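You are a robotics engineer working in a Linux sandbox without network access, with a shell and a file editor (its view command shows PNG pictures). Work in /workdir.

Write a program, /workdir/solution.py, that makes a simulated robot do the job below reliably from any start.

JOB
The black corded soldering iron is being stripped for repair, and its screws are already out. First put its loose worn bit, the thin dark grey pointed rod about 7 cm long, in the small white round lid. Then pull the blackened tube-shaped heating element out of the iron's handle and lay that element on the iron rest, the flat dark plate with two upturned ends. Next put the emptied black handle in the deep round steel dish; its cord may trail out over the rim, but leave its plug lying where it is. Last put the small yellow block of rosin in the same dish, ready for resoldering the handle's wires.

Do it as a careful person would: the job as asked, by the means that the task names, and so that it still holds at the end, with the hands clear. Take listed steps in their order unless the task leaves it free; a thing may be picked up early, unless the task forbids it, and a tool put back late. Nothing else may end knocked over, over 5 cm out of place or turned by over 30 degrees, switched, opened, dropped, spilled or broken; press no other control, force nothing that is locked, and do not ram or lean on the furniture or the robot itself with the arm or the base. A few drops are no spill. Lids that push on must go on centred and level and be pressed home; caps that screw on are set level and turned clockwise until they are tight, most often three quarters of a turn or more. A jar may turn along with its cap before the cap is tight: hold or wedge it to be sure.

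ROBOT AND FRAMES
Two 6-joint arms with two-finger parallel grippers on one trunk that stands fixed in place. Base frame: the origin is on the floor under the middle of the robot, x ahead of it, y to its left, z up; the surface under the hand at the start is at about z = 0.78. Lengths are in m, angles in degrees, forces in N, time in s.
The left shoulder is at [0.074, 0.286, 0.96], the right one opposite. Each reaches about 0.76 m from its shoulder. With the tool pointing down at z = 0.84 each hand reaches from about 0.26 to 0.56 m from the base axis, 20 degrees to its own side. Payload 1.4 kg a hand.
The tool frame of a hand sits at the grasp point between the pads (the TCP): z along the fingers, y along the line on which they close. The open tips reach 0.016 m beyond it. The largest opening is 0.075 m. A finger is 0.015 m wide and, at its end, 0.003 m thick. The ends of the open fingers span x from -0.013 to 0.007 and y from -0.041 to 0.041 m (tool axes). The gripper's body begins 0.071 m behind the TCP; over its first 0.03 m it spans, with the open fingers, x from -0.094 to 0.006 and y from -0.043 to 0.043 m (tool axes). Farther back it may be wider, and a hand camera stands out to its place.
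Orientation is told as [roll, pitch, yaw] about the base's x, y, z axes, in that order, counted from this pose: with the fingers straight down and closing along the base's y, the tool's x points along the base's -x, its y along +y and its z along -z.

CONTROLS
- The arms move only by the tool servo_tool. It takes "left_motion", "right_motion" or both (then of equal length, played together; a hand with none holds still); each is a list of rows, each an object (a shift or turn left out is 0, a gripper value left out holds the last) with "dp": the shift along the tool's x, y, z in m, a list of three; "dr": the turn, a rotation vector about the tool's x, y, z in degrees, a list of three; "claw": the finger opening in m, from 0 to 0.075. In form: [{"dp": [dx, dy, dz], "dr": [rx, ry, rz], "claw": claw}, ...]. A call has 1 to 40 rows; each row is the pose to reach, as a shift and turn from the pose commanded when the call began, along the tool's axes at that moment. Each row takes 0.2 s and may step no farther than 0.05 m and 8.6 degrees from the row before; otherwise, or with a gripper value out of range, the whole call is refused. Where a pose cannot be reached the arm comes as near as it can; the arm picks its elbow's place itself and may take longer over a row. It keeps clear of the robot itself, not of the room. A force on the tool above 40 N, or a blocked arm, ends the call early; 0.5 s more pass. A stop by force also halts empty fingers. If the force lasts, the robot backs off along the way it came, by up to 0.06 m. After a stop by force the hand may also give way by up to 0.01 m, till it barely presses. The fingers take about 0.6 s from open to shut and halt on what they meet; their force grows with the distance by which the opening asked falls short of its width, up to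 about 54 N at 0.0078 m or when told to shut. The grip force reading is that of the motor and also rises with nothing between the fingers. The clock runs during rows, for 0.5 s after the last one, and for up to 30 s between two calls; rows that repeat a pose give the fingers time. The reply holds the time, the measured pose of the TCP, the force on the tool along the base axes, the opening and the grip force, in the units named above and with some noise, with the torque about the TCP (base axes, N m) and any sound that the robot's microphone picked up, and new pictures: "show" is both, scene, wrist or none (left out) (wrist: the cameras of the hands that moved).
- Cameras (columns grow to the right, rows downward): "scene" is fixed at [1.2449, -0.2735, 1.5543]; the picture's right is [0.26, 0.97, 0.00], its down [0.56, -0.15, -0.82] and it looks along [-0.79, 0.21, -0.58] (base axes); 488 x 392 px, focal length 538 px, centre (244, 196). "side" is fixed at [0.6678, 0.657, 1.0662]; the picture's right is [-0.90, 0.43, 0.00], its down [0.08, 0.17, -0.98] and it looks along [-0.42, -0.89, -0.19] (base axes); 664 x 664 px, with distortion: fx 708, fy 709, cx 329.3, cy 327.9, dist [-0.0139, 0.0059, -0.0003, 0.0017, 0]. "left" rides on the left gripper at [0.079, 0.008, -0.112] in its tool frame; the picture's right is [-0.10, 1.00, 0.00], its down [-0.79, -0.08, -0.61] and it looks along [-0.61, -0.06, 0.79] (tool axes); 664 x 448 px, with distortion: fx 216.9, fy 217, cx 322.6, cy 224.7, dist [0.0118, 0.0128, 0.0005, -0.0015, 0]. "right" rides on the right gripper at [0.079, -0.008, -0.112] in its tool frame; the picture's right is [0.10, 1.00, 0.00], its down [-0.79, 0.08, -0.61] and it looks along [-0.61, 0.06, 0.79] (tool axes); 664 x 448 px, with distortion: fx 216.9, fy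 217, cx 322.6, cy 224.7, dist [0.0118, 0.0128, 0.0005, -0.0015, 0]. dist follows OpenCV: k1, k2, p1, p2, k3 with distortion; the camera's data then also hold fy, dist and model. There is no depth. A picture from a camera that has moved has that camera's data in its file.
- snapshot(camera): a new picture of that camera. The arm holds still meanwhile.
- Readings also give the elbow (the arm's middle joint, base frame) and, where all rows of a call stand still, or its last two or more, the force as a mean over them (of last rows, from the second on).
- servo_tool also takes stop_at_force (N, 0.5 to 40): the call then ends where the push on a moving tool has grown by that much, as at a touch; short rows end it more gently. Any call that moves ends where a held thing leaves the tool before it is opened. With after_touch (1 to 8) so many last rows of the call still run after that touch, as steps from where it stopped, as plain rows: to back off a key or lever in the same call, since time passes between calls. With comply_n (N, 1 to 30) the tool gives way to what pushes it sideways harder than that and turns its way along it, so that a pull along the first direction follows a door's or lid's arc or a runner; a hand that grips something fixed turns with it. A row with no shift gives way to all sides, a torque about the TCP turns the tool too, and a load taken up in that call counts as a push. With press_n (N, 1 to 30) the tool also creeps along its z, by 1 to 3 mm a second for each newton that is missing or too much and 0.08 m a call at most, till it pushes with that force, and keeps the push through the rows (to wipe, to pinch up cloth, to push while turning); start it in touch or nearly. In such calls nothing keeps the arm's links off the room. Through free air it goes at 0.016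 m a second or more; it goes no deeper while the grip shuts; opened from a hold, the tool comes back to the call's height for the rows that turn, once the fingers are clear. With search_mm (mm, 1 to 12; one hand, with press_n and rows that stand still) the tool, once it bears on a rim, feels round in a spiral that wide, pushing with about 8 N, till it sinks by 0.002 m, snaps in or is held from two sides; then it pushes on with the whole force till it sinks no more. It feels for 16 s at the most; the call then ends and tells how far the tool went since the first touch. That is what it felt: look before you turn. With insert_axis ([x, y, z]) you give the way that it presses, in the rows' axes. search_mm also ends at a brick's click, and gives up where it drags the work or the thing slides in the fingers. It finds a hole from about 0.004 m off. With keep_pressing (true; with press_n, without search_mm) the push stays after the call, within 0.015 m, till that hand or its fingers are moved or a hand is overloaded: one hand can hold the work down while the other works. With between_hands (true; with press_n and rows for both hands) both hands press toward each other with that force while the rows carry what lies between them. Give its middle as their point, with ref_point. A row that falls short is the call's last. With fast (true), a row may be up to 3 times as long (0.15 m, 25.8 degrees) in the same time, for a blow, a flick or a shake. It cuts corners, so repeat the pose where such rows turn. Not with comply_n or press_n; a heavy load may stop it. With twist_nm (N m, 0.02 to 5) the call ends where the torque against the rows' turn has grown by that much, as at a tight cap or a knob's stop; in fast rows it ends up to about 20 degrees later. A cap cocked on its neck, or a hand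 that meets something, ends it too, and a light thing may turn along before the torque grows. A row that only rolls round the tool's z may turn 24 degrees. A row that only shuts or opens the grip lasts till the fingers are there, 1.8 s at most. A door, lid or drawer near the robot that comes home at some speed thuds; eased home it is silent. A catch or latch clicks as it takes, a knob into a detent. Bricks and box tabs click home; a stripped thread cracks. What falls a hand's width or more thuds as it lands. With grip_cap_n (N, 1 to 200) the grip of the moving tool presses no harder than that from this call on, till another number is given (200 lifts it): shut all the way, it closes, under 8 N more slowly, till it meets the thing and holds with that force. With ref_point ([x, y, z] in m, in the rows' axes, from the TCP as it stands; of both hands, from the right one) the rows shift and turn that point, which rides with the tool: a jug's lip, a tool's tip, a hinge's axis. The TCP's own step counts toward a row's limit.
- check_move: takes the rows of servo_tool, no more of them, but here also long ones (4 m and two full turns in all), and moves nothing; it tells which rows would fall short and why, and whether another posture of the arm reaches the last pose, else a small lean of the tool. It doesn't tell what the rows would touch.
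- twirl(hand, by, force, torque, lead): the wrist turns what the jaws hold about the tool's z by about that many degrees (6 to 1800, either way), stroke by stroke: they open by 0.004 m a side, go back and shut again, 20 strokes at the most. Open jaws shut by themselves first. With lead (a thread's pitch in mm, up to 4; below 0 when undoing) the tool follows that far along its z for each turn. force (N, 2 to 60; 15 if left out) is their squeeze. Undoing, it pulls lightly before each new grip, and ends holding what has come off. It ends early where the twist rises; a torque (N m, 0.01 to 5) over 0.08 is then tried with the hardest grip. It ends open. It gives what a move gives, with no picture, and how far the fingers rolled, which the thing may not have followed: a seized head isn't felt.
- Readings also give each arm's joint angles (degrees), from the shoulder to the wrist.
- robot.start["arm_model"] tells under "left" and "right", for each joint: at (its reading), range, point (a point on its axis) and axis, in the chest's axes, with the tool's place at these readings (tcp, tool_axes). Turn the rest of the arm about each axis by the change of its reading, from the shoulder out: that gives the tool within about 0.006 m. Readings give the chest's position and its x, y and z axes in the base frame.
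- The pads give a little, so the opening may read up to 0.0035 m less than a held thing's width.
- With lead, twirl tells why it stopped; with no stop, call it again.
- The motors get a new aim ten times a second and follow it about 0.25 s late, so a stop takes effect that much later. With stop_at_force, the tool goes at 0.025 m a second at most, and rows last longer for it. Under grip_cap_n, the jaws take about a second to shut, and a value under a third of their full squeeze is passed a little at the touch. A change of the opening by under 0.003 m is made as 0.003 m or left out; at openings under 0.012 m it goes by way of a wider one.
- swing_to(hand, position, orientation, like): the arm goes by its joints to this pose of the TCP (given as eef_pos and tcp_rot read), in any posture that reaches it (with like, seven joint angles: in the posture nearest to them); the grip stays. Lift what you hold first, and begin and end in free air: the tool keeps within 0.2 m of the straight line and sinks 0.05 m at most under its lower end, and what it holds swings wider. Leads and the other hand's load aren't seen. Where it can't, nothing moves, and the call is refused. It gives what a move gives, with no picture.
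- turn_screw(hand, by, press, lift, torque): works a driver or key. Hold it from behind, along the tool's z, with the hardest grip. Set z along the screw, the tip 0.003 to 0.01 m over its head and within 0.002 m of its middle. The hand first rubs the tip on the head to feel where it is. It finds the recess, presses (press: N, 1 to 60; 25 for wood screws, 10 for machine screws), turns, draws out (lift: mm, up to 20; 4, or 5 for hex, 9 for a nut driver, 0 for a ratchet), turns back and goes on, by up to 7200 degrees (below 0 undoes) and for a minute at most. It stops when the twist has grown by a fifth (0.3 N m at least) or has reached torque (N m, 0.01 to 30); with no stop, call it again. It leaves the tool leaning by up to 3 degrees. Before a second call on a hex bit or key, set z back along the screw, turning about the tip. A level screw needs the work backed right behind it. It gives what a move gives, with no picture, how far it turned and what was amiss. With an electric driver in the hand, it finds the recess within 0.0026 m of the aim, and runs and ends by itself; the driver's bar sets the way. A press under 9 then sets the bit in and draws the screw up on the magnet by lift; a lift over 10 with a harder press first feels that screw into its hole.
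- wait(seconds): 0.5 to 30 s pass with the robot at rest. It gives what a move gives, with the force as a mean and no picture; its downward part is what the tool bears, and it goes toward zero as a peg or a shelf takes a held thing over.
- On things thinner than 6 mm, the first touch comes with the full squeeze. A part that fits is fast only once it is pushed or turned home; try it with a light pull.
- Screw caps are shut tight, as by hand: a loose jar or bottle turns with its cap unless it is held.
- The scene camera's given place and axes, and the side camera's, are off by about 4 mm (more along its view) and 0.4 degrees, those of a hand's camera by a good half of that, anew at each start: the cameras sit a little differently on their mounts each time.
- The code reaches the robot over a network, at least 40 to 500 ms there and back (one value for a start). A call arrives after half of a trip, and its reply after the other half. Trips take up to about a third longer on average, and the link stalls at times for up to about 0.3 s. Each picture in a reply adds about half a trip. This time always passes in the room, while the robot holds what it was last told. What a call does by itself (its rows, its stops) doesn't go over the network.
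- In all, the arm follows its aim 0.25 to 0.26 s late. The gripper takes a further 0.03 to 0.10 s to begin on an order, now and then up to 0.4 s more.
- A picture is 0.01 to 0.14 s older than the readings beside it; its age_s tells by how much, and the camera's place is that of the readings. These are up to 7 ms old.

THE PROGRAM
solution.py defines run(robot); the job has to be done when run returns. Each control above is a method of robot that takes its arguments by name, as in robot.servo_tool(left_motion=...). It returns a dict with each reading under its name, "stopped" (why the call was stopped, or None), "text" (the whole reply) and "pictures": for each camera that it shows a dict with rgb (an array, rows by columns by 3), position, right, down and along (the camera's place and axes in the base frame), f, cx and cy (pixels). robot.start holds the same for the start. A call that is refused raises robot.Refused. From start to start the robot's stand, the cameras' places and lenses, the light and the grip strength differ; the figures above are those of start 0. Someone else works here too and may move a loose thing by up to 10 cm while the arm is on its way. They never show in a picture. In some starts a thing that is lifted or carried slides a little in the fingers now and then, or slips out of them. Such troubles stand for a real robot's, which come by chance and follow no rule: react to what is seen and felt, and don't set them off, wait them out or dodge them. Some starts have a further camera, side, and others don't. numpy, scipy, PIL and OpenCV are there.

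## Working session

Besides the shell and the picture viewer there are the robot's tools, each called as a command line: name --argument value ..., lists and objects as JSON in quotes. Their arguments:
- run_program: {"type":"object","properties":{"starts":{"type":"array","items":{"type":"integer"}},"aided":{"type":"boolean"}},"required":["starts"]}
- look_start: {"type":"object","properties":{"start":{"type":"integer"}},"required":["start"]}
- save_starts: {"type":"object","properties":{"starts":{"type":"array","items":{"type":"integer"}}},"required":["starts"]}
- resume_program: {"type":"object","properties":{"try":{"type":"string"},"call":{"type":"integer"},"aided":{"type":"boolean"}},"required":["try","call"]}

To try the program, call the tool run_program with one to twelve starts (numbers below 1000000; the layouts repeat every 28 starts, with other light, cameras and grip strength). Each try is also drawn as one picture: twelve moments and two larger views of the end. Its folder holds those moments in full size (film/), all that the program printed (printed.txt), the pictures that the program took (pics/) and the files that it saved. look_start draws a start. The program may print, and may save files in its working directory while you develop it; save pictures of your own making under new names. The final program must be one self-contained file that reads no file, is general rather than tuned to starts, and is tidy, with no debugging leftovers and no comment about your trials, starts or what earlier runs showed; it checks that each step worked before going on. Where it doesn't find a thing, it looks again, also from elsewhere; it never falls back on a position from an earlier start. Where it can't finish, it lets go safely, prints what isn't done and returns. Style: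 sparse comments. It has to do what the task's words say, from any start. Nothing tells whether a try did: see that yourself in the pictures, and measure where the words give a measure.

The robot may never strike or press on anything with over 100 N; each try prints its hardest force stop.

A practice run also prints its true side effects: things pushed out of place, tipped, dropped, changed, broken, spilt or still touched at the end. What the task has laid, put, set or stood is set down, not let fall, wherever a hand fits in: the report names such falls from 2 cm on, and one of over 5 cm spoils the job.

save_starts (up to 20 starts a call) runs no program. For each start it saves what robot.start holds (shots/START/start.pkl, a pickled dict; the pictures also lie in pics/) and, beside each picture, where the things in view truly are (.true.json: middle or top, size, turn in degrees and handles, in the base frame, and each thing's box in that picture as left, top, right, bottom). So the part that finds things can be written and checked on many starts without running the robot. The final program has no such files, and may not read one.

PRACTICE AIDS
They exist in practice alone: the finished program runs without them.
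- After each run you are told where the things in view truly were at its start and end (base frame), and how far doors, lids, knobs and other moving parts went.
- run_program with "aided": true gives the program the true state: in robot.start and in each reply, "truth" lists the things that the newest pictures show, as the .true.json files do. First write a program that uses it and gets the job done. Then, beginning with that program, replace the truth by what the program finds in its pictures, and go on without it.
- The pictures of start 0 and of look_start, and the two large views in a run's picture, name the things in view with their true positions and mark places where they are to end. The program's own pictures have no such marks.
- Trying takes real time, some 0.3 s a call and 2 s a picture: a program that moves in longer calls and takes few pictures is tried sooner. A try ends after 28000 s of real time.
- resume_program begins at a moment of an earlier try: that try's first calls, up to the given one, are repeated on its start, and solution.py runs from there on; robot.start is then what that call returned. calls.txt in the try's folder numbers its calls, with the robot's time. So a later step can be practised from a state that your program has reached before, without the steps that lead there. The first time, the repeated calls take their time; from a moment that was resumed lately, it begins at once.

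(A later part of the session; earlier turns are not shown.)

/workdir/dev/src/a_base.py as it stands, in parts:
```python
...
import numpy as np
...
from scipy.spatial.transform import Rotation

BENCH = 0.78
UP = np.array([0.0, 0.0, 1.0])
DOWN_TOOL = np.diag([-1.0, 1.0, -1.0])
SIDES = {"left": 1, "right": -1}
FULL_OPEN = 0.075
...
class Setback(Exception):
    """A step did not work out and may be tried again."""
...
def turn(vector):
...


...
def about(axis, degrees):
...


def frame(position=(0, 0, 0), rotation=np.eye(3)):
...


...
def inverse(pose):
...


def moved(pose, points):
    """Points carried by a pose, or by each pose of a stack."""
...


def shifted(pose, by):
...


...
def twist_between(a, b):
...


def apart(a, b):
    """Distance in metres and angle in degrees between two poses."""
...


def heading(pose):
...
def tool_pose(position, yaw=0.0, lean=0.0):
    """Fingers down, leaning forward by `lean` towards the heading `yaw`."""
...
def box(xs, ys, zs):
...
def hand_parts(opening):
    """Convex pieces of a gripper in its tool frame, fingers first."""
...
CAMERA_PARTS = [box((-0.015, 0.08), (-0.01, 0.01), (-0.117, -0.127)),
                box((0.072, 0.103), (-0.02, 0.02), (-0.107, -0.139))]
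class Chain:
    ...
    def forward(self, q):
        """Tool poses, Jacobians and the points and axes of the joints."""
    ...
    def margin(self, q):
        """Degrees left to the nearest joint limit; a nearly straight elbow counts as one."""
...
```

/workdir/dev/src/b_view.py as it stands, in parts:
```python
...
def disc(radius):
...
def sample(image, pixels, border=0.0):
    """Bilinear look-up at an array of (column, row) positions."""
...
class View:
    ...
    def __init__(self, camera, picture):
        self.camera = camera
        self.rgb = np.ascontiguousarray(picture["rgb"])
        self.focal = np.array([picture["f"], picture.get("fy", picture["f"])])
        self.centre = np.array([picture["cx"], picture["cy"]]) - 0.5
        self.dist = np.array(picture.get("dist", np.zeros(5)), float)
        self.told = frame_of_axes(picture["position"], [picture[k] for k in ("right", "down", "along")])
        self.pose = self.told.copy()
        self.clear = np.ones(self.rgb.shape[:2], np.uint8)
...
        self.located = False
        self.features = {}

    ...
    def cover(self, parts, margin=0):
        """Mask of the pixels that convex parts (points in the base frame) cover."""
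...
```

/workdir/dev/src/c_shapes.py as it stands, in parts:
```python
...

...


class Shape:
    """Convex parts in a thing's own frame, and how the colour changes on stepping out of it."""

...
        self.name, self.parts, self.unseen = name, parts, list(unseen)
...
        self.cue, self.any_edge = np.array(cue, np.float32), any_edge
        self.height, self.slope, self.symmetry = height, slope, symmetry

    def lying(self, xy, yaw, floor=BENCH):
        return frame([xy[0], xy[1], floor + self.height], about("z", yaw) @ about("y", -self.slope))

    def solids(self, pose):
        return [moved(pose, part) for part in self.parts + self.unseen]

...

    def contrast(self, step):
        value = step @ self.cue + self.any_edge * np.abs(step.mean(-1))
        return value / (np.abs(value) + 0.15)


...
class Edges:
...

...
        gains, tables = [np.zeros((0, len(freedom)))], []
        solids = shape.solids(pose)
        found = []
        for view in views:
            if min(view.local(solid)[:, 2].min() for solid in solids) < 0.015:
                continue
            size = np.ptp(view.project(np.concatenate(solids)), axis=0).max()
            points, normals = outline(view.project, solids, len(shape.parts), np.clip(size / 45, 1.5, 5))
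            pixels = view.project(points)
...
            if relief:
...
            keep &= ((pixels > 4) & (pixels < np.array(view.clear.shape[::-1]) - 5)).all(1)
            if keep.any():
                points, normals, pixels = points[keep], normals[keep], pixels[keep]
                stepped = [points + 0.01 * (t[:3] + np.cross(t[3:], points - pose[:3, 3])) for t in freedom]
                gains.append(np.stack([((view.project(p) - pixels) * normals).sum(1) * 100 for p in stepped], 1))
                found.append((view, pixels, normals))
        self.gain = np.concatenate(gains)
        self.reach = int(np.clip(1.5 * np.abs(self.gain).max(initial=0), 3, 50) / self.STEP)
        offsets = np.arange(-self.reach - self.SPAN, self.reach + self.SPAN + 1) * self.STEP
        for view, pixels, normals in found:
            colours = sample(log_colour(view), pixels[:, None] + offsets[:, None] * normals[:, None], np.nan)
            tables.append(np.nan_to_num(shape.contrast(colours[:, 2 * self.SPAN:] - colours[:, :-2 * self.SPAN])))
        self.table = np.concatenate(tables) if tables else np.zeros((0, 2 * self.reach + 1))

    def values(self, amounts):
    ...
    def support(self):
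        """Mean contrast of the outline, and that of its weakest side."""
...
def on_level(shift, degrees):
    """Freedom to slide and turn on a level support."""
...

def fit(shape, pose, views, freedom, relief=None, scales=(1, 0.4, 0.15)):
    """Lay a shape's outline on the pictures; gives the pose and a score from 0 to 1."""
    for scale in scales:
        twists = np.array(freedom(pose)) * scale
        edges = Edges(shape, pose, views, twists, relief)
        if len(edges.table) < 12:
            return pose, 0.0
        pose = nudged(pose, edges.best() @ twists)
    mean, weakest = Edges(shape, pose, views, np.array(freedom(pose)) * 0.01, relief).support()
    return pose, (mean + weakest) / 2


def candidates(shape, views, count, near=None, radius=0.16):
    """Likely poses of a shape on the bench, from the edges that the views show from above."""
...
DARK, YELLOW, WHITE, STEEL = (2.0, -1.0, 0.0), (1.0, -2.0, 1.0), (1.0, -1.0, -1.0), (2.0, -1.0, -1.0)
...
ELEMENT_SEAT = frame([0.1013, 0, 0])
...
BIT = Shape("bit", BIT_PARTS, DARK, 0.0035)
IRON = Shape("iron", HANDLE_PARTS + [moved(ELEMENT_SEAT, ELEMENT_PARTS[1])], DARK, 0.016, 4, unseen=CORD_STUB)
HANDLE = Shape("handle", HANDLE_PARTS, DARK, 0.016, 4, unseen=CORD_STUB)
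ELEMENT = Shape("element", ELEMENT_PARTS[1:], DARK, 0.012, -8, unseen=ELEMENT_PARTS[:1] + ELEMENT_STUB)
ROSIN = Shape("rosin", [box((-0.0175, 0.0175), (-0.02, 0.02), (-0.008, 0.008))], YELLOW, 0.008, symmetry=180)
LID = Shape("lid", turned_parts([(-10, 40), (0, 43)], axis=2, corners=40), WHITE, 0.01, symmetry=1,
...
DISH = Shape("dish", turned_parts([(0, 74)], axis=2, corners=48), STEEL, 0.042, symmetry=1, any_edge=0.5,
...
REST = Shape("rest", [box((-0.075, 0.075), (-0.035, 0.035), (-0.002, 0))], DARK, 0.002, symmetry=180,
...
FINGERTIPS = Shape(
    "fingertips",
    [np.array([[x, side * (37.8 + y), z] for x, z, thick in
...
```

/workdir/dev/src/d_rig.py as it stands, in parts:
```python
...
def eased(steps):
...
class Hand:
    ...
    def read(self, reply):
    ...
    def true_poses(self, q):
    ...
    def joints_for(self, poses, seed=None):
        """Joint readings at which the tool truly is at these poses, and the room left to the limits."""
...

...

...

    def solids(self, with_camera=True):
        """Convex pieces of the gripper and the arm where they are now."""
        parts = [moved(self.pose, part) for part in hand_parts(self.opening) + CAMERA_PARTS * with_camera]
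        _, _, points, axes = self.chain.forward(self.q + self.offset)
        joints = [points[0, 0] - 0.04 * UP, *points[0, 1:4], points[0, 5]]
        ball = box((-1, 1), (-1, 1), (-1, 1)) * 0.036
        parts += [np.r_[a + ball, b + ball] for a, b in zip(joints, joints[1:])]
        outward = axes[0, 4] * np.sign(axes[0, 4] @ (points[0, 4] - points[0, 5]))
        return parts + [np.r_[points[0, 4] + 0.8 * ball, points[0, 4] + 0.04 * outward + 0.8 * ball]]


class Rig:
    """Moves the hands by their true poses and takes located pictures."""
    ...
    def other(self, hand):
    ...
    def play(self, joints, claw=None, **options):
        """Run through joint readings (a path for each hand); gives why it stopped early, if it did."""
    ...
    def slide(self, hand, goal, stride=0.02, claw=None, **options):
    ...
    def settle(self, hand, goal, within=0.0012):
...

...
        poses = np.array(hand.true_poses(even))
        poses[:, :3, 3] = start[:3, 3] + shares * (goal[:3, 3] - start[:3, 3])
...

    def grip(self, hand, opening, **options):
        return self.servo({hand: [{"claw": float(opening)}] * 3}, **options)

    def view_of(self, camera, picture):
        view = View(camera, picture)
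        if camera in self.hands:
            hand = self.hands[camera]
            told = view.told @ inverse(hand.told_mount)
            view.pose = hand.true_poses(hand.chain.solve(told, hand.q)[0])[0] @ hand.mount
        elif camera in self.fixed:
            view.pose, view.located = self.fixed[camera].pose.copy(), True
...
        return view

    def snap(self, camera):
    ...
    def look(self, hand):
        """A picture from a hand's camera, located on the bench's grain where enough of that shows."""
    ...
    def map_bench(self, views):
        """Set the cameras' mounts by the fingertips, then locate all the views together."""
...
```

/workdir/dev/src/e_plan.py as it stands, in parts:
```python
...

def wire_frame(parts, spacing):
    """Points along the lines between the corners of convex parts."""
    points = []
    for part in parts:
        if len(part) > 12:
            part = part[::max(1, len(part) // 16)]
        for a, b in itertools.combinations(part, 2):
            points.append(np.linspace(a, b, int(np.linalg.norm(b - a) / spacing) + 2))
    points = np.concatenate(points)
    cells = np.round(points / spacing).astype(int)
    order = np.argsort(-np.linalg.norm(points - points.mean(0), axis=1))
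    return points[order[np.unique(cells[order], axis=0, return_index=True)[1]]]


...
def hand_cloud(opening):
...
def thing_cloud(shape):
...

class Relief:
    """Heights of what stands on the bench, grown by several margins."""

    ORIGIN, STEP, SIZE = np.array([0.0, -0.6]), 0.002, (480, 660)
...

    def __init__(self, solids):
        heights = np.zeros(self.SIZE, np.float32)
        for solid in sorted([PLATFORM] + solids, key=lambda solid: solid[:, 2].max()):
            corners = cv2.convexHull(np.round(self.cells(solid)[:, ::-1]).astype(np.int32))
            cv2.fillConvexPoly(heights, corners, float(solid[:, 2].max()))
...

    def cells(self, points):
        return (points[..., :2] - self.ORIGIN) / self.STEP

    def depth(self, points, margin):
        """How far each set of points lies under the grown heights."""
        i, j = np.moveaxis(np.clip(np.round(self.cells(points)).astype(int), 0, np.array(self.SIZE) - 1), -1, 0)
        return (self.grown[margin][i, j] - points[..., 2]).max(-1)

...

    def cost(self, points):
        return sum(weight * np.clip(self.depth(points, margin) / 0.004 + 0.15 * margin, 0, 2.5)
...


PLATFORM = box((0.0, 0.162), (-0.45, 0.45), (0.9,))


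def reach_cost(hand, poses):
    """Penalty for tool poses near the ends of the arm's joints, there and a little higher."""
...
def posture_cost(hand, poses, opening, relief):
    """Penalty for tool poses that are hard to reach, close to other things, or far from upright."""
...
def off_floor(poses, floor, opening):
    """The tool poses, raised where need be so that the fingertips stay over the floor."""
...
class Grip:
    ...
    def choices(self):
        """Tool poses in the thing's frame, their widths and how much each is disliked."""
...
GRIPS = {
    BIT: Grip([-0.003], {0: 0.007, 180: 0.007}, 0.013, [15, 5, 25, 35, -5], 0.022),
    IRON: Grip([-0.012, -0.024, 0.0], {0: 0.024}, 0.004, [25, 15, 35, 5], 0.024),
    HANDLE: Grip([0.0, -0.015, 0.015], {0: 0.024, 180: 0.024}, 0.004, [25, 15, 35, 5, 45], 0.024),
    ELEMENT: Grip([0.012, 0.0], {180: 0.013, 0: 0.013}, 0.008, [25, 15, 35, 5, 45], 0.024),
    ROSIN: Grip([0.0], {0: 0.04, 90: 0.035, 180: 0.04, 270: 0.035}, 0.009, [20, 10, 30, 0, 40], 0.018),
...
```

```bash
cd /workdir; python3 - <<'E'
p='dev/src/c_shapes.py'; s=open(p).read()
s=s.replace('''    def __init__(self, name, parts, cue, height=0.0, slope=0.0, symmetry=360, unseen=(), any_edge=0.0):
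        self.name, self.parts, self.unseen = name, parts, list(unseen)
''','''    def __init__(self, name, parts, cue, height=0.0, slope=0.0, symmetry=360, unseen=(), any_edge=0.0, walls=None):
        self.name, self.parts, self.unseen = name, parts, list(unseen)
        self.walls = walls or self.parts + self.unseen
''')
s=s.replace('''    def contrast(self, step):''','''    def obstacles(self, pose):
        return [moved(pose, part) for part in self.walls]

    def contrast(self, step):''')
s=s.replace('''class Shape:''','''def round_wall(*profile, pieces=24):
    """Convex pieces of a vessel's wall from (height, radius) pairs in millimetres."""
    ray = lambda k, z, r: about("z", k * 360 / pieces) @ [r / 1000, 0, z / 1000]
    return [np.array([ray(k + j, *point) for j in (0, 1) for point in pair])
            for k in range(pieces) for pair in zip(profile, profile[1:])]


class Shape:''')
s=s.replace("def __init__(self, shape, pose, views, freedom, masks):","def __init__(self, shape, pose, views, freedom, relief):")
s=s.replace('''            keep = sample(masks.get(view, view.clear).astype(np.float32), pixels) > 0.99
''','''            keep = sample(view.clear_for.get(shape, view.clear).astype(np.float32), pixels) > 0.99
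            if relief:
                keep &= ~relief.hides(points, view.pose[:3, 3])
''')
s=s.replace("def fit(shape, pose, views, freedom, masks=None, scales","def fit(shape, pose, views, freedom, relief=None, scales")
s=s.replace("masks or {})","relief)")
s=s.replace('''WHITE, 0.01, symmetry=1)''','''WHITE, 0.01, symmetry=1,
            walls=round_wall((-8, 39), (0, 43)))''')
s=s.replace('''symmetry=1, any_edge=0.5)''','''symmetry=1, any_edge=0.5,
             walls=round_wall((-41, 60), (-28, 64), (-14, 68), (0, 74)))''')
s=s.replace('''REST = Shape("rest", [box((-0.075, 0.075), (-0.035, 0.035), (-0.002, 0))], DARK, 0.002, symmetry=180,
             unseen=[np.r_[box((x - 0.005, x + 0.005), (s * 0.013, s * 0.016), (0,)),
                           box((x - 0.005, x + 0.005), (s * 0.029, s * 0.032), (0.034,))]
                     for x in (-0.058, 0.058) for s in (1, -1)])''','''REST_HORNS = [np.r_[box((x - 0.005, x + 0.005), (0, side * 0.016), (0,)),
                    box((x - 0.005, x + 0.005), (side * 0.029, side * 0.032), (0.034,))]
              for x in (-0.058, 0.058) for side in (1, -1)]
REST = Shape("rest", [box((-0.075, 0.075), (-0.035, 0.035), (-0.002, 0))], DARK, 0.002, symmetry=180,
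             unseen=REST_HORNS, walls=REST_HORNS)''')
open(p,'w').write(s)
p='dev/src/b_view.py'; s=open(p).read()
s=s.replace('''        self.located = False
''','''        self.clear_for = {}
        self.located = False
''')
open(p,'w').write(s)
p='dev/src/e_plan.py'; s=open(p).read()
s=s.replace('''        self.grown = {cells: cv2.dilate(heights, disc(cells)) for cells in self.MARGINS}
''','''        self.grown = {cells: cv2.dilate(heights, disc(cells)) for cells in (0, *self.MARGINS)}
''')
s=s.replace('''    def cost(self, points):''','''    def hides(self, points, eye):
        ways = (eye - points) / np.linalg.norm(eye - points, axis=1, keepdims=True)
        return self.depth(points[:, None] + ways[:, None] * np.arange(0.004, 0.1, 0.003)[:, None], 0) > 0

    def cost(self, points):''')
open(p,'w').write(s)
p='dev/src/d_rig.py'; s=open(p).read()
a=s.index('    def swing_path'); b=s.index('    def grip(')
s=s[:a]+'''    def travel(self, hand, goal, relief, claw=None):
        """Go to a pose, rising only as far as the things on the way ask for."""
        start, shares = hand.pose, np.linspace(0, 1, 41)[:, None]
        end, room = hand.joints_for(goal)
        if room[0] < -3:
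            raise Setback(f"the {hand.name} arm cannot reach its goal")
        even = hand.q + shares * (end[0] - hand.q)
        poses = np.array(hand.true_poses(even))
        poses[:, :3, 3] = start[:3, 3] + shares * (goal[:3, 3] - start[:3, 3])
        points = moved(poses, hand.cloud())
        lifts = np.maximum(relief.depth(points, 6), BENCH - points[..., 2].min(1)) + 0.012
        lifts = np.maximum(lifts, 0) * (apart(start, goal)[0] > 0.015 or apart(start, goal)[1] > 6)
        lifts = uniform_filter1d(maximum_filter1d(lifts, 7), 5)
        q, room = hand.joints_for(shifted(poses, lifts[:, None] * UP), even)
        if room.min() < min(0, hand.chain.margin(hand.q)) - 3:
            raise Setback(f"the {hand.name} arm finds no way to its goal")
        return self.play({hand: hand.paced(np.r_[[hand.q], q, end])}, claw)

'''+s[b:]
s=s.replace('''    def solids(self, with_camera=True):''','''    def paced(self, q):
        """A path of joint readings, cut anew into rows that ease in and out."""
        poses = self.chain.forward(q)[0]
        sizes = np.array([apart(a, b) for a, b in zip(poses, poses[1:])]) / [0.022 if self.holding else 0.03, 5.0]
        done = np.r_[0, np.cumsum(sizes.max(1) + 1e-6)]
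        return np.stack([np.interp(eased(done[-1]) * done[-1], done, joint) for joint in q.T], 1)

    def cloud(self):
        """Points of the gripper and of what it holds, in the tool's frame."""
        own = hand_cloud(round(self.opening, 3))
        return np.r_[own, moved(self.in_hand, thing_cloud(self.holding))] if self.holding else own

    def solids(self, with_camera=True):''')
s=s.replace('''        view.clear = 1 - view.cover([s for h in self.hands.values() for s in h.solids(h.name != camera)], 7)
''','''        view.clear = 1 - view.cover([s for h in self.hands.values() for s in h.solids(h.name != camera)], 5)
        loaded = [hand for hand in self.hands.values() if hand.holding]
        view.clear_for = {hand.holding: view.clear for hand in loaded}
        view.clear = view.clear & (1 - view.cover([s for h in loaded for s in h.holding.solids(h.pose @ h.in_hand)], 4))
''')
open(p,'w').write(s)
p='dev/src/a_base.py'; s=open(p).read()
s=s.replace("from scipy.spatial.transform","from scipy.ndimage import maximum_filter1d, uniform_filter1d\nfrom scipy.spatial.transform")
open(p,'w').write(s)
E
cat > dev/src/f_job.py <<'E'


# ---------------------------------------------------------------- the job

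SURE = {BIT: 0.42, IRON: 0.42, HANDLE: 0.42, ELEMENT: 0.42, ROSIN: 0.33, LID: 0.4, DISH: 0.42, REST: 0.45}
HOME = {BIT: LID, ELEMENT: REST, HANDLE: DISH, ROSIN: DISH}
FLOORS = {LID: 0.0015, REST: 0.002, DISH: 0.0015}
LOOKOUTS = [(0.30, 0.13, 0.95), (0.40, 0.14, 0.93), (0.36, 0.30, 0.95)]
PARKED = (0.29, 0.31, 0.98)


class Job:
    def __init__(self, robot):
        self.rig = Rig(robot)
        self.left, self.right = self.rig.hands["left"], self.rig.hands["right"]
        self.poses, self.support, self.lost = {}, {}, set()

    # ---- seeing

    def relief(self, *without):
        return Relief([solid for shape, pose in self.poses.items() if shape not in without for solid in shape.obstacles(pose)])

    def survey(self):
        rig = self.rig
        views = [rig.view_of(camera, picture) for camera, picture in rig.robot.start["pictures"].items()]
        for x, y, z in LOOKOUTS:
            goals = {hand: hand.joints_for(tool_pose([x, hand.side * y, z]))[0] for hand in rig.hands.values()}
            rig.play({hand: hand.paced(np.linspace(hand.q, q[0], 12)) for hand, q in goals.items()})
            views += [rig.snap(name) for name in rig.hands]
        rig.map_bench(views)
        for shape in (DISH, LID, REST, IRON, ROSIN, BIT):
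            if not self.search(shape, rig.keyframes):
                self.lost.add(shape)

    def search(self, shape, views, near=None):
        relief = self.relief(shape)
        freedom = on_level(0.008, 8 * (shape.symmetry > 1))
        found = [fit(shape, pose, views, freedom, relief) for pose in candidates(shape, views, 6, near)]
        pose, score = max(found, key=lambda pair: pair[1], default=(None, 0))
        if score < SURE[shape]:
            return False
        self.poses[shape], self.support[shape] = pose, list(views)
        self.lost.discard(shape)
        return True

    def track(self, shape, views):
        before, relief = self.poses[shape], self.relief(shape)
        freedom = on_level(0.006, 5 * (shape.symmetry > 1))
        pose, score = fit(shape, before, views, freedom, relief)
        if score < SURE[shape]:
            if score != 0 and not self.search(shape, views, before[:3, 3]):
                self.lost.add(shape)
            return
        if apart(before, pose)[0] < 0.003 and apart(before, pose)[1] < 3:
            views = [v for v in self.support[shape] if v.camera in SIDES][-3:] + views
            pose, _ = fit(shape, pose, views, freedom, relief, scales=(0.4, 0.15))
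        self.poses[shape], self.support[shape] = pose, views
        self.lost.discard(shape)

    def observe(self, *hands):
        views = [self.rig.look(hand) for hand in hands] + [self.rig.snap(camera) for camera in self.rig.fixed]
        for shape in list(self.poses):
            self.track(shape, views)
        for hand in self.rig.hands.values():
            if hand.holding:
                self.refit_held(hand, views)
        return views

    def refit_held(self, hand, views):
        tool = hand.pose[:3, :3]
        freedom = lambda pose: [np.r_[tool[:, 0] * 0.01, 0, 0, 0], np.r_[tool[:, 2] * 0.008, 0, 0, 0],
                                np.r_[0, 0, 0, tool[:, 1] * np.radians(10)], np.r_[tool[:, 1] * 0.002, 0, 0, 0]]
        pose, score = fit(hand.holding, hand.pose @ hand.in_hand, views, freedom, self.relief())
        if score > SURE[hand.holding]:
            hand.in_hand = centred(inverse(hand.pose) @ pose)

    # ---- moving

    def go(self, hand, goal, claw=None):
        stopped = self.rig.travel(hand, goal, self.relief(), claw)
        if stopped:
            raise Setback(f"the {hand.name} hand was stopped: {stopped}")

    def park(self, hand):
        x, y, z = PARKED
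        goal = tool_pose([x, hand.side * y, z])
        if apart(hand.pose, goal)[0] > 0.03:
            self.go(hand, goal)

    def floor_under(self, point):
        for vessel, thickness in FLOORS.items():
            if vessel in self.poses and over(vessel, self.poses[vessel], point):
                return BENCH + thickness
        return BENCH

    def targets(self, shape):
        """Poses in which a thing would lie in its place, and how much each is disliked."""
        vessel = HOME[shape]
        home, floor = self.poses[vessel], BENCH + FLOORS[vessel]
        centre = home[:3, 3]
        if shape is BIT:
            poses = [shape.lying(centre, yaw, floor) for yaw in range(0, 360, 15)]
        elif shape is ELEMENT:
            poses = [shape.lying(centre, heading(home) + yaw, floor) for yaw in (0, 180)]
        elif shape is HANDLE:
            poses = [frame([*centre[:2], floor + 0.026], about("z", yaw) @ about("y", 6)) @ frame([-0.005, 0, 0])
                     for yaw in range(0, 91, 15)]
        else:
            poses = [shape.lying(centre + about("z", way) @ [radius, 0, 0], way + yaw, floor)
                     for way in range(0, 360, 15) for radius in (0.034, 0.039) for yaw in (0, 90, 180, 270)]
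        poses = np.array(poses)
        if shape is ROSIN:
            costs = self.relief(shape).cost(moved(poses, thing_cloud(shape)))
            best = np.argsort(costs)[:48]
            return poses[best], costs[best] - costs.min()
        rolled = [(pose @ frame(rotation=about("x", roll)), 0) for pose in poses for roll in (0, -12, 12, -24, 24)]
        return np.array([pose for pose, _ in rolled]), np.zeros(len(rolled))

    def best_target(self, hand, shape, in_hand, width, targets, relief):
        poses, costs = targets
        floor = self.floor_under(poses[0, :3, 3])
        tools = off_floor(poses @ inverse(in_hand), floor, width)
        costs = costs + posture_cost(hand, tools, width + 0.012, relief) + 0.5 * (1 - tools[:, 2, 0] / -0.42) ** 2
        best = costs.argmin()
        return tools[best], costs[best]

    def choose_grasp(self, shape, hands, then):
        """The hand and grasp that suit both the thing where it lies and what `then` rates."""
        grasps, widths, dislikes = GRIPS[shape].choices()
        pose, relief, options = self.poses[shape], self.relief(shape), []
        for hand, width in itertools.product(hands, set(widths)):
            index = np.flatnonzero(widths == width)
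            opening = width + GRIPS[shape].slack
            tools = off_floor(pose @ grasps[index], self.floor_under(pose[:3, 3]) + 0.0005, opening)
            costs = dislikes[index] + posture_cost(hand, tools, opening, relief)
            options += [(cost, hand, inverse(pose) @ tool, width) for cost, tool in zip(costs, tools)]
        options.sort(key=lambda option: option[0])
        best = (np.inf,)
        for cost, hand, grasp, width in options:
            if cost < best[0]:
                best = min(best, (cost + then(hand, inverse(grasp), width), hand, grasp, width), key=lambda option: option[0])
        return best

    def pick(self, shape, hands, then):
        rig = self.rig
        for _ in range(4):
            planned_for = self.poses[shape]
            cost, hand, grasp, width = self.choose_grasp(shape, hands, then)
            if not rig.other(hand).holding:
                self.park(rig.other(hand))
            self.go(hand, shifted(planned_for @ grasp, 0.045 * UP), claw=width + GRIPS[shape].slack)
            for height in (0.012, 0.0, None):
                self.observe(hand)
                distance, angle = apart(planned_for, self.poses[shape])
                if shape in self.lost or distance > 0.007 or angle > 8:
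                    break
                goal = self.poses[shape] @ grasp
                if height is None:
                    rig.settle(hand, goal)
                    return self.close_on(hand, shape, width)
                if rig.slide(hand, shifted(goal, height * UP), 0.012):
                    break
            rig.slide(hand, frame([*hand.pose[:2, 3], (planned_for @ grasp)[2, 3] + 0.045], hand.pose[:3, :3]))
            if shape in self.lost:
                raise Setback(f"the {shape.name} is not where it was")
        raise Setback(f"could not get the fingers round the {shape.name}")

    def close_on(self, hand, shape, width):
        rig = self.rig
        rig.grip(hand, 0.0)
        if not width - 0.0045 < hand.opening < width + 0.004:
            self.let_go(hand)
            raise Setback(f"the fingers did not close on the {shape.name}")
        hand.holding, hand.in_hand = shape, centred(inverse(hand.pose) @ self.poses.pop(shape))
        rig.slide(hand, shifted(hand.pose, 0.022 * UP), 0.008)
        self.observe(hand)
        return hand

    def let_go(self, hand):
        rig = self.rig
        if hand.holding:
            self.poses[hand.holding], self.support[hand.holding] = hand.pose @ hand.in_hand, []
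        hand.holding = None
        rig.grip(hand, min(hand.opening + 0.014, FULL_OPEN))
        rig.slide(hand, shifted(hand.pose, 0.06 * UP), 0.012)

    def put(self, hand):
        rig, shape = self.rig, hand.holding
        for _ in range(5):
            goal, _ = self.best_target(hand, shape, hand.in_hand, hand.opening, self.targets(shape), self.relief())
            lift = max(self.poses[HOME[shape]][2, 3] - BENCH, 0.01) + 0.012
            hover = shifted(goal, lift * UP)
            distance, angle = apart(hand.pose, hover)
            if distance < 0.008 and angle < 6:
                break
            self.go(hand, hover)
            self.observe(hand)
        rig.settle(hand, hover)
        rig.slide(hand, shifted(goal, 0.005 * UP), 0.008)
        rig.look(hand)
        rig.settle(hand, shifted(goal, 0.004 * UP))
        rig.slide(hand, goal, 0.004)
        self.observe(hand)
        self.let_go(hand)
        self.observe(hand)

    def transfer(self, shape):
        hand = next((hand for hand in self.rig.hands.values() if hand.holding is shape), None)
        if hand is None:
            targets, relief = self.targets(shape), self.relief(shape)
            then = lambda hand, in_hand, width: self.best_target(hand, shape, in_hand, width, targets, relief)[1]
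            hand = self.pick(shape, [hand for hand in self.rig.hands.values() if not hand.holding], then)
        self.put(hand)

    def plan_pull(self, hand, in_hand, width):
        """Where to hold the iron out, the other hand's grasp on its element, and the cost of the two."""
        helper, relief = self.rig.other(hand), self.relief(IRON)
        irons = np.array([frame([x, y, BENCH + 0.045], about("z", yaw * helper.side)) for x in np.arange(0.28, 0.43, 0.035)
                          for y in np.arange(-0.1, 0.11, 0.04) for yaw in (60, 75, 90, 105)])
        tools = irons @ inverse(in_hand)
        costs = posture_cost(hand, tools, width, relief) + relief.cost(moved(irons, thing_cloud(IRON)))
        own = cKDTree(moved(inverse(in_hand), hand_cloud(round(width, 3))))
        grasps, _, dislikes = GRIPS[ELEMENT].choices()
        options = []
        for grasp, dislike in zip(ELEMENT_SEAT @ grasps, dislikes):
            gap = own.query(moved(grasp, hand_cloud(0.037)))[0].min()
            if gap > 0.025 and grasp[0, 0] > 0:
                total = costs + dislike + posture_cost(helper, irons @ grasp, 0.037, relief)
                total += reach_cost(helper, irons @ frame([0.06, 0, 0]) @ grasp)
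                options.append((total.min(), tools[total.argmin()], grasp))
        return min(options, key=lambda option: option[0], default=(np.inf,))

    def pull_element(self):
        rig = self.rig
        hand = self.pick(IRON, [self.right], lambda *grasp: self.plan_pull(*grasp)[0])
        helper = rig.other(hand)
        _, tool, grasp = self.plan_pull(hand, hand.in_hand, hand.opening)
        self.go(hand, tool)
        self.observe(hand)
        target = lambda: hand.pose @ hand.in_hand @ grasp
        self.go(helper, target() @ frame([0, 0, -0.05]), claw=0.037)
        for back in (0.018, 0.0):
            self.observe(helper, hand)
            rig.slide(helper, target() @ frame([0, 0, -back]), 0.01)
        self.observe(helper, hand)
        rig.settle(helper, target())
        rig.grip(helper, 0.0)
        iron = hand.pose @ hand.in_hand
        for _ in range(8):
            rig.slide(helper, shifted(helper.pose, iron[:3, 0] * 0.008), 0.004)
            rig.snap("scene")
        hand.holding = HANDLE
        helper.holding, helper.in_hand = ELEMENT, centred(inverse(grasp) @ ELEMENT_SEAT)
        self.observe(helper, hand)


def centred(in_hand):
    """The pose of a thing in the tool's frame once the pads have laid it square between them."""
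    axis = np.abs(in_hand[1, :3]).argmax()
    facing = in_hand[:3, axis] * np.sign(in_hand[1, axis])
    return frame(in_hand[:3, 3] * [1, 0, 1], turn(np.cross(facing, [0, 1, 0])) @ in_hand[:3, :3])


def over(vessel, pose, point):
    local = moved(inverse(pose), point)
    size = np.abs(np.concatenate(vessel.parts)).max(0)[:2]
    return np.linalg.norm(local[:2] / size, ord=2 if vessel.symmetry == 1 else np.inf) < 1


def run(robot):
    job = Job(robot)
    job.survey()
    job.transfer(BIT)
    job.pull_element()
    job.transfer(ELEMENT)
    job.park(job.left)
    job.transfer(HANDLE)
    job.transfer(ROSIN)
    for hand in (job.left, job.right):
        job.park(hand)
E
sed -i 's/^from scipy.spatial.transform/from scipy.spatial import cKDTree\nfrom scipy.spatial.transform/' dev/src/a_base.py
cat > dev/debug_tail.py <<'E'


# ================= development only =================
import pickle, traceback, time
np.set_printoptions(suppress=True, linewidth=200, precision=1, legacy='1.25')
_LOG, _VIEWS, _TRUTH = [], [], {}
_NAMES = {'bit': 'old soldering bit', 'iron': 'soldering iron', 'handle': 'soldering iron', 'element': 'iron heating element',
          'rosin': 'block of rosin', 'lid': 'cloudy tub lid', 'dish': 'steel parts dish', 'rest': 'soldering iron rest'}


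def _strip(r):
    r = dict(r)
    if 'pictures' in r:
        r['pictures'] = {c: {k: v for k, v in p.items() if k != 'rgb'} for c, p in r['pictures'].items()}
    return r


class _Proxy:
    def __init__(self, robot):
        self._r, self.start, self.Refused, self.n = robot, robot.start, robot.Refused, 0
        _LOG.append(('start', {}, _strip(robot.start)))
        for t in robot.start.get('truth') or []: _TRUTH[t['name']] = t

    def __getattr__(self, name):
        def call(**k):
            self.n += 1
            r = getattr(self._r, name)(**k)
            _LOG.append((name, k, _strip(r)))
            for t in r.get('truth') or []: _TRUTH[t['name']] = t
            if name == 'servo_tool':
                for h in SIDES:
                    if h + '_motion' in k:
                        rows = k[h + '_motion']
                        print(f"   [{self.n}] t={r['time_s']} {h} rows={len(rows)} dp={np.array(rows[-1].get('dp', [0, 0, 0])) * 1000} pos={np.array(r[h + '_eef_pos']) * 1000} rot={r[h + '_tcp_rot']} F={r[h + '_contact_force']} w={r[h + '_grip_width'] * 1000:.1f} {r['stopped'] or ''}",
                              *[f"{kk}={v}" for kk, v in r.items() if 'sound' in kk or 'heard' in kk], *[f"{kk}={v}" for kk, v in k.items() if 'motion' not in kk])
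            return r
        return call


def _wrap(cls, name, after):
    inner = getattr(cls, name)
    def outer(self, *a, **k):
        out = inner(self, *a, **k)
        after(self, out, *a, **k)
        return out
    setattr(cls, name, outer)


_SCORES = {}
_fit = fit
def fit(shape, *a, **k):
    out = _fit(shape, *a, **k)
    _SCORES.setdefault(shape.name, []).append(round(float(out[1]), 2))
    return out


def _err(name, pose):
    t = _TRUTH.get(_NAMES[name])
    e = '' if not t else f" err={(pose[:3, 3] - t['centre'])[:2 if name in ('lid', 'dish', 'rest') else 3] * 1000}"
    return f"{name} {pose[:3, 3] * 1000} h={heading(pose):.0f} s={np.degrees(np.arcsin(pose[2, 0])):.0f}{e} {_SCORES.get(name, [])[:7]}"


_SHOWN = {}
def _state(job, out, *a, **k):
    for s, p in job.poses.items():
        sc = _SCORES.get(s.name, [1])
        if s not in _SHOWN or apart(_SHOWN[s], p)[0] > 0.0012 or s in job.lost or 0 < sc[0] < 0.5 - 0.1 * (s is ROSIN):
            print('      ', _err(s.name, p), 'LOST' if s in job.lost else '')
            _SHOWN[s] = p
    for h in job.rig.hands.values():
        if h.holding:
            _SHOWN.pop(h.holding, None)
            print('       HELD', _err(h.holding.name, h.pose @ h.in_hand), 'in_hand', h.in_hand[:3, 3] * 1000, f'{np.degrees(np.arcsin(h.in_hand[2, 0])):.1f}')
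    _SCORES.clear()
    _LOG.append(('state', job.rig.robot.n, {'poses': {s.name: p for s, p in job.poses.items()}, 'truth': dict(_TRUTH),
                 'held': {h.holding.name: h.pose @ h.in_hand for h in job.rig.hands.values() if h.holding}}))


def _viewed(rig, view, camera, picture):
    view.n = rig.robot.n
    _VIEWS.append(dict(n=view.n, camera=camera, pose=view.pose, hands={h.name: (h.pose, h.opening) for h in rig.hands.values()}))
    view.record = _VIEWS[-1]


_look = Rig.look
def _looked(rig, hand):
    before = hand.pose
    view = _look(rig, hand)
    view.record.update(pose=view.pose, located=view.located); view.record['hands'][hand.name] = (hand.pose, hand.opening)
    print(f"     look[{view.n}] {hand.name} located={view.located} shift={twist_between(before, hand.pose)[:3] * 1000} {apart(before, hand.pose)[1]:.1f}deg keys={len(rig.keyframes)}")
    return view


def _mapped(rig, out, views):
    for v in views: v.record.update(pose=v.pose, located=v.located)
    print('map', [(v.camera, v.located) for v in views], [(h.name, np.degrees(h.offset), (h.mount - h.told_mount)[:3, 3] * 1000) for h in rig.hands.values()])


Rig.look = _looked
_wrap(Rig, 'view_of', _viewed)
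_wrap(Rig, 'map_bench', _mapped)
_wrap(Job, 'observe', _state)
_wrap(Job, 'survey', _state)
_wrap(Job, 'choose_grasp', lambda job, out, shape, *a: print('GRASP', shape.name, round(out[0], 2), *((out[1].name, out[2][:3, 3] * 1000, out[2][:3, 2] * 10, out[3]) if len(out) > 1 else ())))
_run = run


def run(robot):
    t0 = time.process_time()
    try:
        _run(_Proxy(robot))
    except Exception:
        print(traceback.format_exc())
    finally:
        print('cpu', round(time.process_time() - t0), 'calls', len([e for e in _LOG if e[0] != 'state']), 'pictures', len(_VIEWS))
        pickle.dump((_LOG, _VIEWS), open('log.pkl', 'wb'))
E
cat > dev/build.py <<'E'
import glob,sys
s=''.join(open(f).read() for f in sorted(glob.glob('/workdir/dev/src/*.py')))
if 'final' not in sys.argv: s+=open('/workdir/dev/debug_tail.py').read()
open('/workdir/solution.py','w').write(s)
compile(s,'solution.py','exec'); print(len(s.splitlines()),'lines')
E
python3 dev/build.py
cat > dev/t2.py <<'E'
exec(open('/workdir/dev/lib.py').read())
class Fake: pass
for s in range(4):
    r=Fake(); r.start=start(s)
    job=Job(r); rig=job.rig; V=[rig.view_of(c,p) for c,p in r.start['pictures'].items()]
    rig.map_bench(V)
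    for sh in (DISH,LID,REST,IRON,ROSIN,BIT): job.search(sh,V)
    def show(t): return f'{t[:3,3]} yaw {np.degrees(np.arctan2(-t[0,1],t[1,1])):.0f} lean {np.degrees(np.arcsin(-t[2,0])):.0f} roll {np.degrees(np.arcsin(t[2,1])):.0f}'
    def plan(shape):
        t0=time.time()
        targets,relief=job.targets(shape),job.relief(shape)
        then=lambda h,i,w: job.best_target(h,shape,i,w,targets,relief)[1]
        c,h,g,w=job.choose_grasp(shape,[job.left,job.right],then)
        tool,c2=job.best_target(h,shape,inverse(g),w,targets,relief)
        print(s,shape.name,h.name,round(c,2),round(c2,2),show(job.poses[shape]@g),'->',show(tool),round(time.time()-t0,1))
        job.poses[shape]=tool@inverse(g)
    plan(BIT)
    t0=time.time()
    c,h,g,w=job.choose_grasp(IRON,[job.right],lambda *g: job.plan_pull(*g)[0])
    c2,tool,g2=job.plan_pull(h,inverse(g),w)
    print('  iron',round(c,2),round(c2,2),show(job.poses[IRON]@g),'->',show(tool),'| helper',show(tool@inverse(g)@g2),round(time.time()-t0,1))
    job.poses.pop(IRON)
    tool,c2=job.best_target(job.left,ELEMENT,inverse(g2)@ELEMENT_SEAT,0.013,job.targets(ELEMENT),job.relief()); print('  element',round(c2,2),show(tool))
    tool,c2=job.best_target(job.right,HANDLE,inverse(g),0.024,job.targets(HANDLE),job.relief()); print('  handle',round(c2,2),show(tool))
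    job.poses[HANDLE]=tool@inverse(g)
    plan(ROSIN)
E
python3 dev/t2.py
```

```text
1346 lines
0 bit left 0.87 0.46 [0.2941 0.0009 0.7969] yaw -0 lean 5 roll 0 -> [0.4858 0.1191 0.7984] yaw -0 lean 5 roll 0 0.2
  iron 1.03 0.64 [ 0.3148 -0.0831  0.7989] yaw -32 lean 19 roll 0 -> [ 0.2735 -0.1113  0.8289] yaw 60 lean 15 roll -0 | helper [0.3395 0.003  0.8307] yaw -120 lean 45 roll 0 0.5
  element 16.16 [0.3629 0.2195 0.7971] yaw -0 lean 53 roll 0
  handle 0.72 [ 0.5127 -0.0587  0.8131] yaw -1 lean 9 roll 12
0 rosin right 20.02 20.02 [ 0.2516 -0.1817  0.7972] yaw 89 lean 20 roll 0 -> [ 0.5272 -0.0919  0.7987] yaw -0 lean 20 roll 0 0.3
1 bit left 0.24 0.24 [ 0.3395 -0.0021  0.7972] yaw -0 lean 15 roll 0 -> [0.533  0.1192 0.7987] yaw -0 lean 15 roll 0 0.2
  iron 0.16 0.16 [ 0.3632 -0.0856  0.7987] yaw -32 lean 29 roll -0 -> [ 0.2732 -0.1119  0.8286] yaw 60 lean 25 roll -0 | helper [0.3389 0.0021 0.8316] yaw -120 lean 35 roll 0 0.3
  element 1.86 [0.4123 0.2174 0.7982] yaw 0 lean 43 roll 0
  handle 0.76 [ 0.5689 -0.0774  0.813 ] yaw 61 lean 18 roll -12
1 rosin right 20.18 20.02 [ 0.3    -0.1859  0.7969] yaw 89 lean 30 roll 0 -> [ 0.5469 -0.0489  0.7984] yaw 60 lean 30 roll 0 0.4
2 bit left 0.24 0.24 [0.3388 0.0977 0.7972] yaw -0 lean 15 roll 0 -> [0.5368 0.2233 0.7987] yaw -75 lean 15 roll 0 0.2
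  iron 0.16 0.16 [0.3615 0.0135 0.7987] yaw -32 lean 29 roll -0 -> [ 0.2732 -0.1119  0.8286] yaw 60 lean 25 roll 0 | helper [0.3389 0.0021 0.8316] yaw -120 lean 35 roll -0 0.3
  element 2.79 [0.4115 0.3169 0.7982] yaw -0 lean 43 roll 0
  handle 2.49 [0.5759 0.019  0.8127] yaw 93 lean 17 roll -24
2 rosin left 20.78 20.14 [ 0.299  -0.0771  0.796 ] yaw -90 lean 40 roll 0 -> [0.5434 0.043  0.7975] yaw -90 lean 40 roll 0 0.4
3 bit left 0.24 0.24 [0.3405 0.0522 0.7972] yaw 0 lean 15 roll 0 -> [0.5386 0.177  0.7987] yaw -75 lean 15 roll 0 0.2
  iron 0.16 0.16 [ 0.3631 -0.0317  0.7987] yaw -32 lean 29 roll -0 -> [ 0.2732 -0.1119  0.8286] yaw 60 lean 25 roll -0 | helper [0.3389 0.0021 0.8316] yaw -120 lean 35 roll 0 0.3
  element 2.79 [0.413  0.2713 0.7982] yaw -0 lean 43 roll 0
  handle 2.42 [ 0.5602 -0.0091  0.8127] yaw -3 lean 17 roll 24
3 rosin right 20.18 20.02 [ 0.3009 -0.1321  0.7969] yaw 90 lean 30 roll 0 -> [ 0.574  -0.0416  0.7984] yaw -0 lean 30 roll 0 0.4
```

```bash
cd /workdir; python3 - <<'E'
p='dev/src/e_plan.py'; s=open(p).read()
a=s.index('def wire_frame'); b=s.index('class Relief')
s=s[:a]+'''def skin(parts, spacing):
    """Evenly spread points on the faces of convex parts, their outermost corners among them."""
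    points = []
    for part in parts:
        for corners in part[ConvexHull(part, qhull_options="QJ").simplices]:
            count = int(np.linalg.norm(np.ptp(corners, axis=0)) / spacing * 1.5) + 1
            u, v = np.triu_indices(count + 1)
            points.append(np.c_[u, v - u, count - v] @ corners / count)
    points = np.concatenate(points)
    points = points[np.argsort(-np.linalg.norm(points - points.mean(0), axis=1))]
    return points[np.unique(np.round(points / spacing).astype(int), axis=0, return_index=True)[1]]


@functools.cache
def hand_cloud(opening):
    parts = hand_parts(opening)
    tips = np.concatenate([part[part[:, 2] > 0] for part in parts])
    return np.concatenate([tips, skin(parts[:2], 0.008), skin(parts[2:5] + CAMERA_PARTS[1:], 0.02)])


@functools.cache
def thing_cloud(shape):
    return skin(shape.parts + shape.unseen, 0.007)


@functools.cache
def wall_cloud(shape):
    return skin(shape.walls, 0.0013)


'''+s[b:]
s=s.replace('''    def __init__(self, solids):
        heights = np.zeros(self.SIZE, np.float32)
        for solid in sorted([PLATFORM] + solids, key=lambda solid: solid[:, 2].max()):
            corners = cv2.convexHull(np.round(self.cells(solid)[:, ::-1]).astype(np.int32))
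            cv2.fillConvexPoly(heights, corners, float(solid[:, 2].max()))
''','''    def __init__(self, clouds):
        heights = np.zeros(self.SIZE, np.float32)
        heights[:int(PLATFORM_FRONT / self.STEP) + 1] = PLATFORM_TOP
        for cloud in clouds:
            np.maximum.at(heights, self.cells(cloud), cloud[:, 2])
''')
s=s.replace('''        return (points[..., :2] - self.ORIGIN) / self.STEP
''','''        index = np.round((points[..., :2] - self.ORIGIN) / self.STEP).astype(int)
        return tuple(np.moveaxis(np.clip(index, 0, np.array(self.SIZE) - 1), -1, 0))
''')
s=s.replace('''        i, j = np.moveaxis(np.clip(np.round(self.cells(points)).astype(int), 0, np.array(self.SIZE) - 1), -1, 0)
        return (self.grown[margin][i, j] - points[..., 2]).max(-1)
''','''        return (self.grown[margin][self.cells(points)] - points[..., 2]).max(-1)
''')
s=s.replace('''PLATFORM = box((0.0, 0.162), (-0.45, 0.45), (0.9,))


''','')
open(p,'w').write(s)
p='dev/src/a_base.py'; s=open(p).read()
s=s.replace("import cKDTree","import ConvexHull, cKDTree").replace("BENCH = 0.78\n","BENCH = 0.78\nPLATFORM_FRONT, PLATFORM_TOP = 0.162, 0.9\n")
open(p,'w').write(s)
p='dev/src/c_shapes.py'; s=open(p).read()
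s=s.replace('''    def obstacles(self, pose):
        return [moved(pose, part) for part in self.walls]

''','')
open(p,'w').write(s)
p='dev/src/f_job.py'; s=open(p).read()
s=s.replace("Relief([solid for shape, pose in self.poses.items() if shape not in without for solid in shape.obstacles(pose)])","Relief([moved(pose, wall_cloud(shape)) for shape, pose in self.poses.items() if shape not in without])")
s=s.replace('''                total += reach_cost(helper, irons @ frame([0.06, 0, 0]) @ grasp)
''','''                total += reach_cost(helper, irons @ frame([0.06, 0, 0]) @ grasp)
                total += self.best_target(helper, ELEMENT, inverse(grasp) @ ELEMENT_SEAT, 0.013, self.targets(ELEMENT), relief)[1]
''')
open(p,'w').write(s)
E
python3 dev/t2.py; python3 dev/build.py
```

```text
0 bit left 0.72 0.31 [0.2941 0.0009 0.7969] yaw -0 lean 5 roll 0 -> [0.4864 0.117  0.7984] yaw 30 lean 5 roll 0 0.2
  iron 3.73 2.48 [ 0.3143 -0.0828  0.7987] yaw -32 lean 29 roll 0 -> [ 0.2732 -0.1119  0.8286] yaw 60 lean 25 roll -0 | helper [0.3389 0.0021 0.8316] yaw -120 lean 35 roll -0 1.2
  element 2.32 [0.3638 0.2195 0.7982] yaw -0 lean 43 roll 0
  handle 0.03 [ 0.5121 -0.0579  0.8131] yaw -0 lean 19 roll -0
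0 rosin right 20.02 20.02 [ 0.2515 -0.1818  0.7972] yaw 90 lean 20 roll 0 -> [ 0.5272 -0.0919  0.7987] yaw -0 lean 20 roll 0 0.5
1 bit left 0.08 0.08 [ 0.3395 -0.0021  0.7972] yaw -0 lean 15 roll 0 -> [0.5338 0.116  0.7987] yaw 30 lean 15 roll 0 0.1
  iron 0.73 0.27 [ 0.3526 -0.079   0.7974] yaw -32 lean 39 roll -0 -> [ 0.2732 -0.1254  0.8283] yaw 75 lean 35 roll -0 | helper [0.3102 0.0127 0.8323] yaw -105 lean 25 roll 0 1.5
  element 0.27 [0.4134 0.2174 0.799 ] yaw 0 lean 33 roll 0
  handle 0.2 [ 0.5632 -0.0887  0.814 ] yaw 60 lean 29 roll -0
1 rosin right 20.18 20.02 [ 0.3    -0.1859  0.7969] yaw 89 lean 30 roll 0 -> [ 0.5469 -0.0489  0.7984] yaw 60 lean 30 roll 0 0.4
2 bit left 0.08 0.08 [0.3388 0.0977 0.7972] yaw -0 lean 15 roll 0 -> [0.5329 0.2139 0.7987] yaw 30 lean 15 roll 0 0.1
  iron 0.7 0.24 [0.3509 0.02   0.7974] yaw -32 lean 39 roll -0 -> [ 0.2732 -0.1254  0.8283] yaw 75 lean 35 roll 0 | helper [0.3102 0.0127 0.8323] yaw -105 lean 25 roll -0 1.6
  element 0.24 [0.4126 0.3169 0.799 ] yaw -0 lean 33 roll 0
  handle 0.89 [0.5466 0.0365 0.814 ] yaw -1 lean 28 roll 12
2 rosin left 20.18 20.02 [ 0.299  -0.0784  0.7969] yaw -90 lean 30 roll 0 -> [0.5729 0.0712 0.7984] yaw -0 lean 30 roll 0 0.4
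3 bit left 0.08 0.08 [0.3405 0.0522 0.7972] yaw 0 lean 15 roll 0 -> [0.5348 0.1677 0.7987] yaw 30 lean 15 roll 0 0.1
  iron 0.7 0.24 [ 0.3524 -0.0251  0.7974] yaw -32 lean 39 roll -0 -> [ 0.2732 -0.1254  0.8283] yaw 75 lean 35 roll -0 | helper [0.3102 0.0127 0.8323] yaw -105 lean 25 roll -0 1.5
  element 0.24 [0.4141 0.2713 0.799 ] yaw -0 lean 33 roll 0
  handle 0.18 [ 0.5487 -0.0156  0.814 ] yaw 15 lean 29 roll 0
3 rosin right 20.18 20.02 [ 0.3009 -0.1321  0.7969] yaw 90 lean 30 roll 0 -> [ 0.5829 -0.0416  0.7984] yaw 15 lean 30 roll 0 0.4
1346 lines
```

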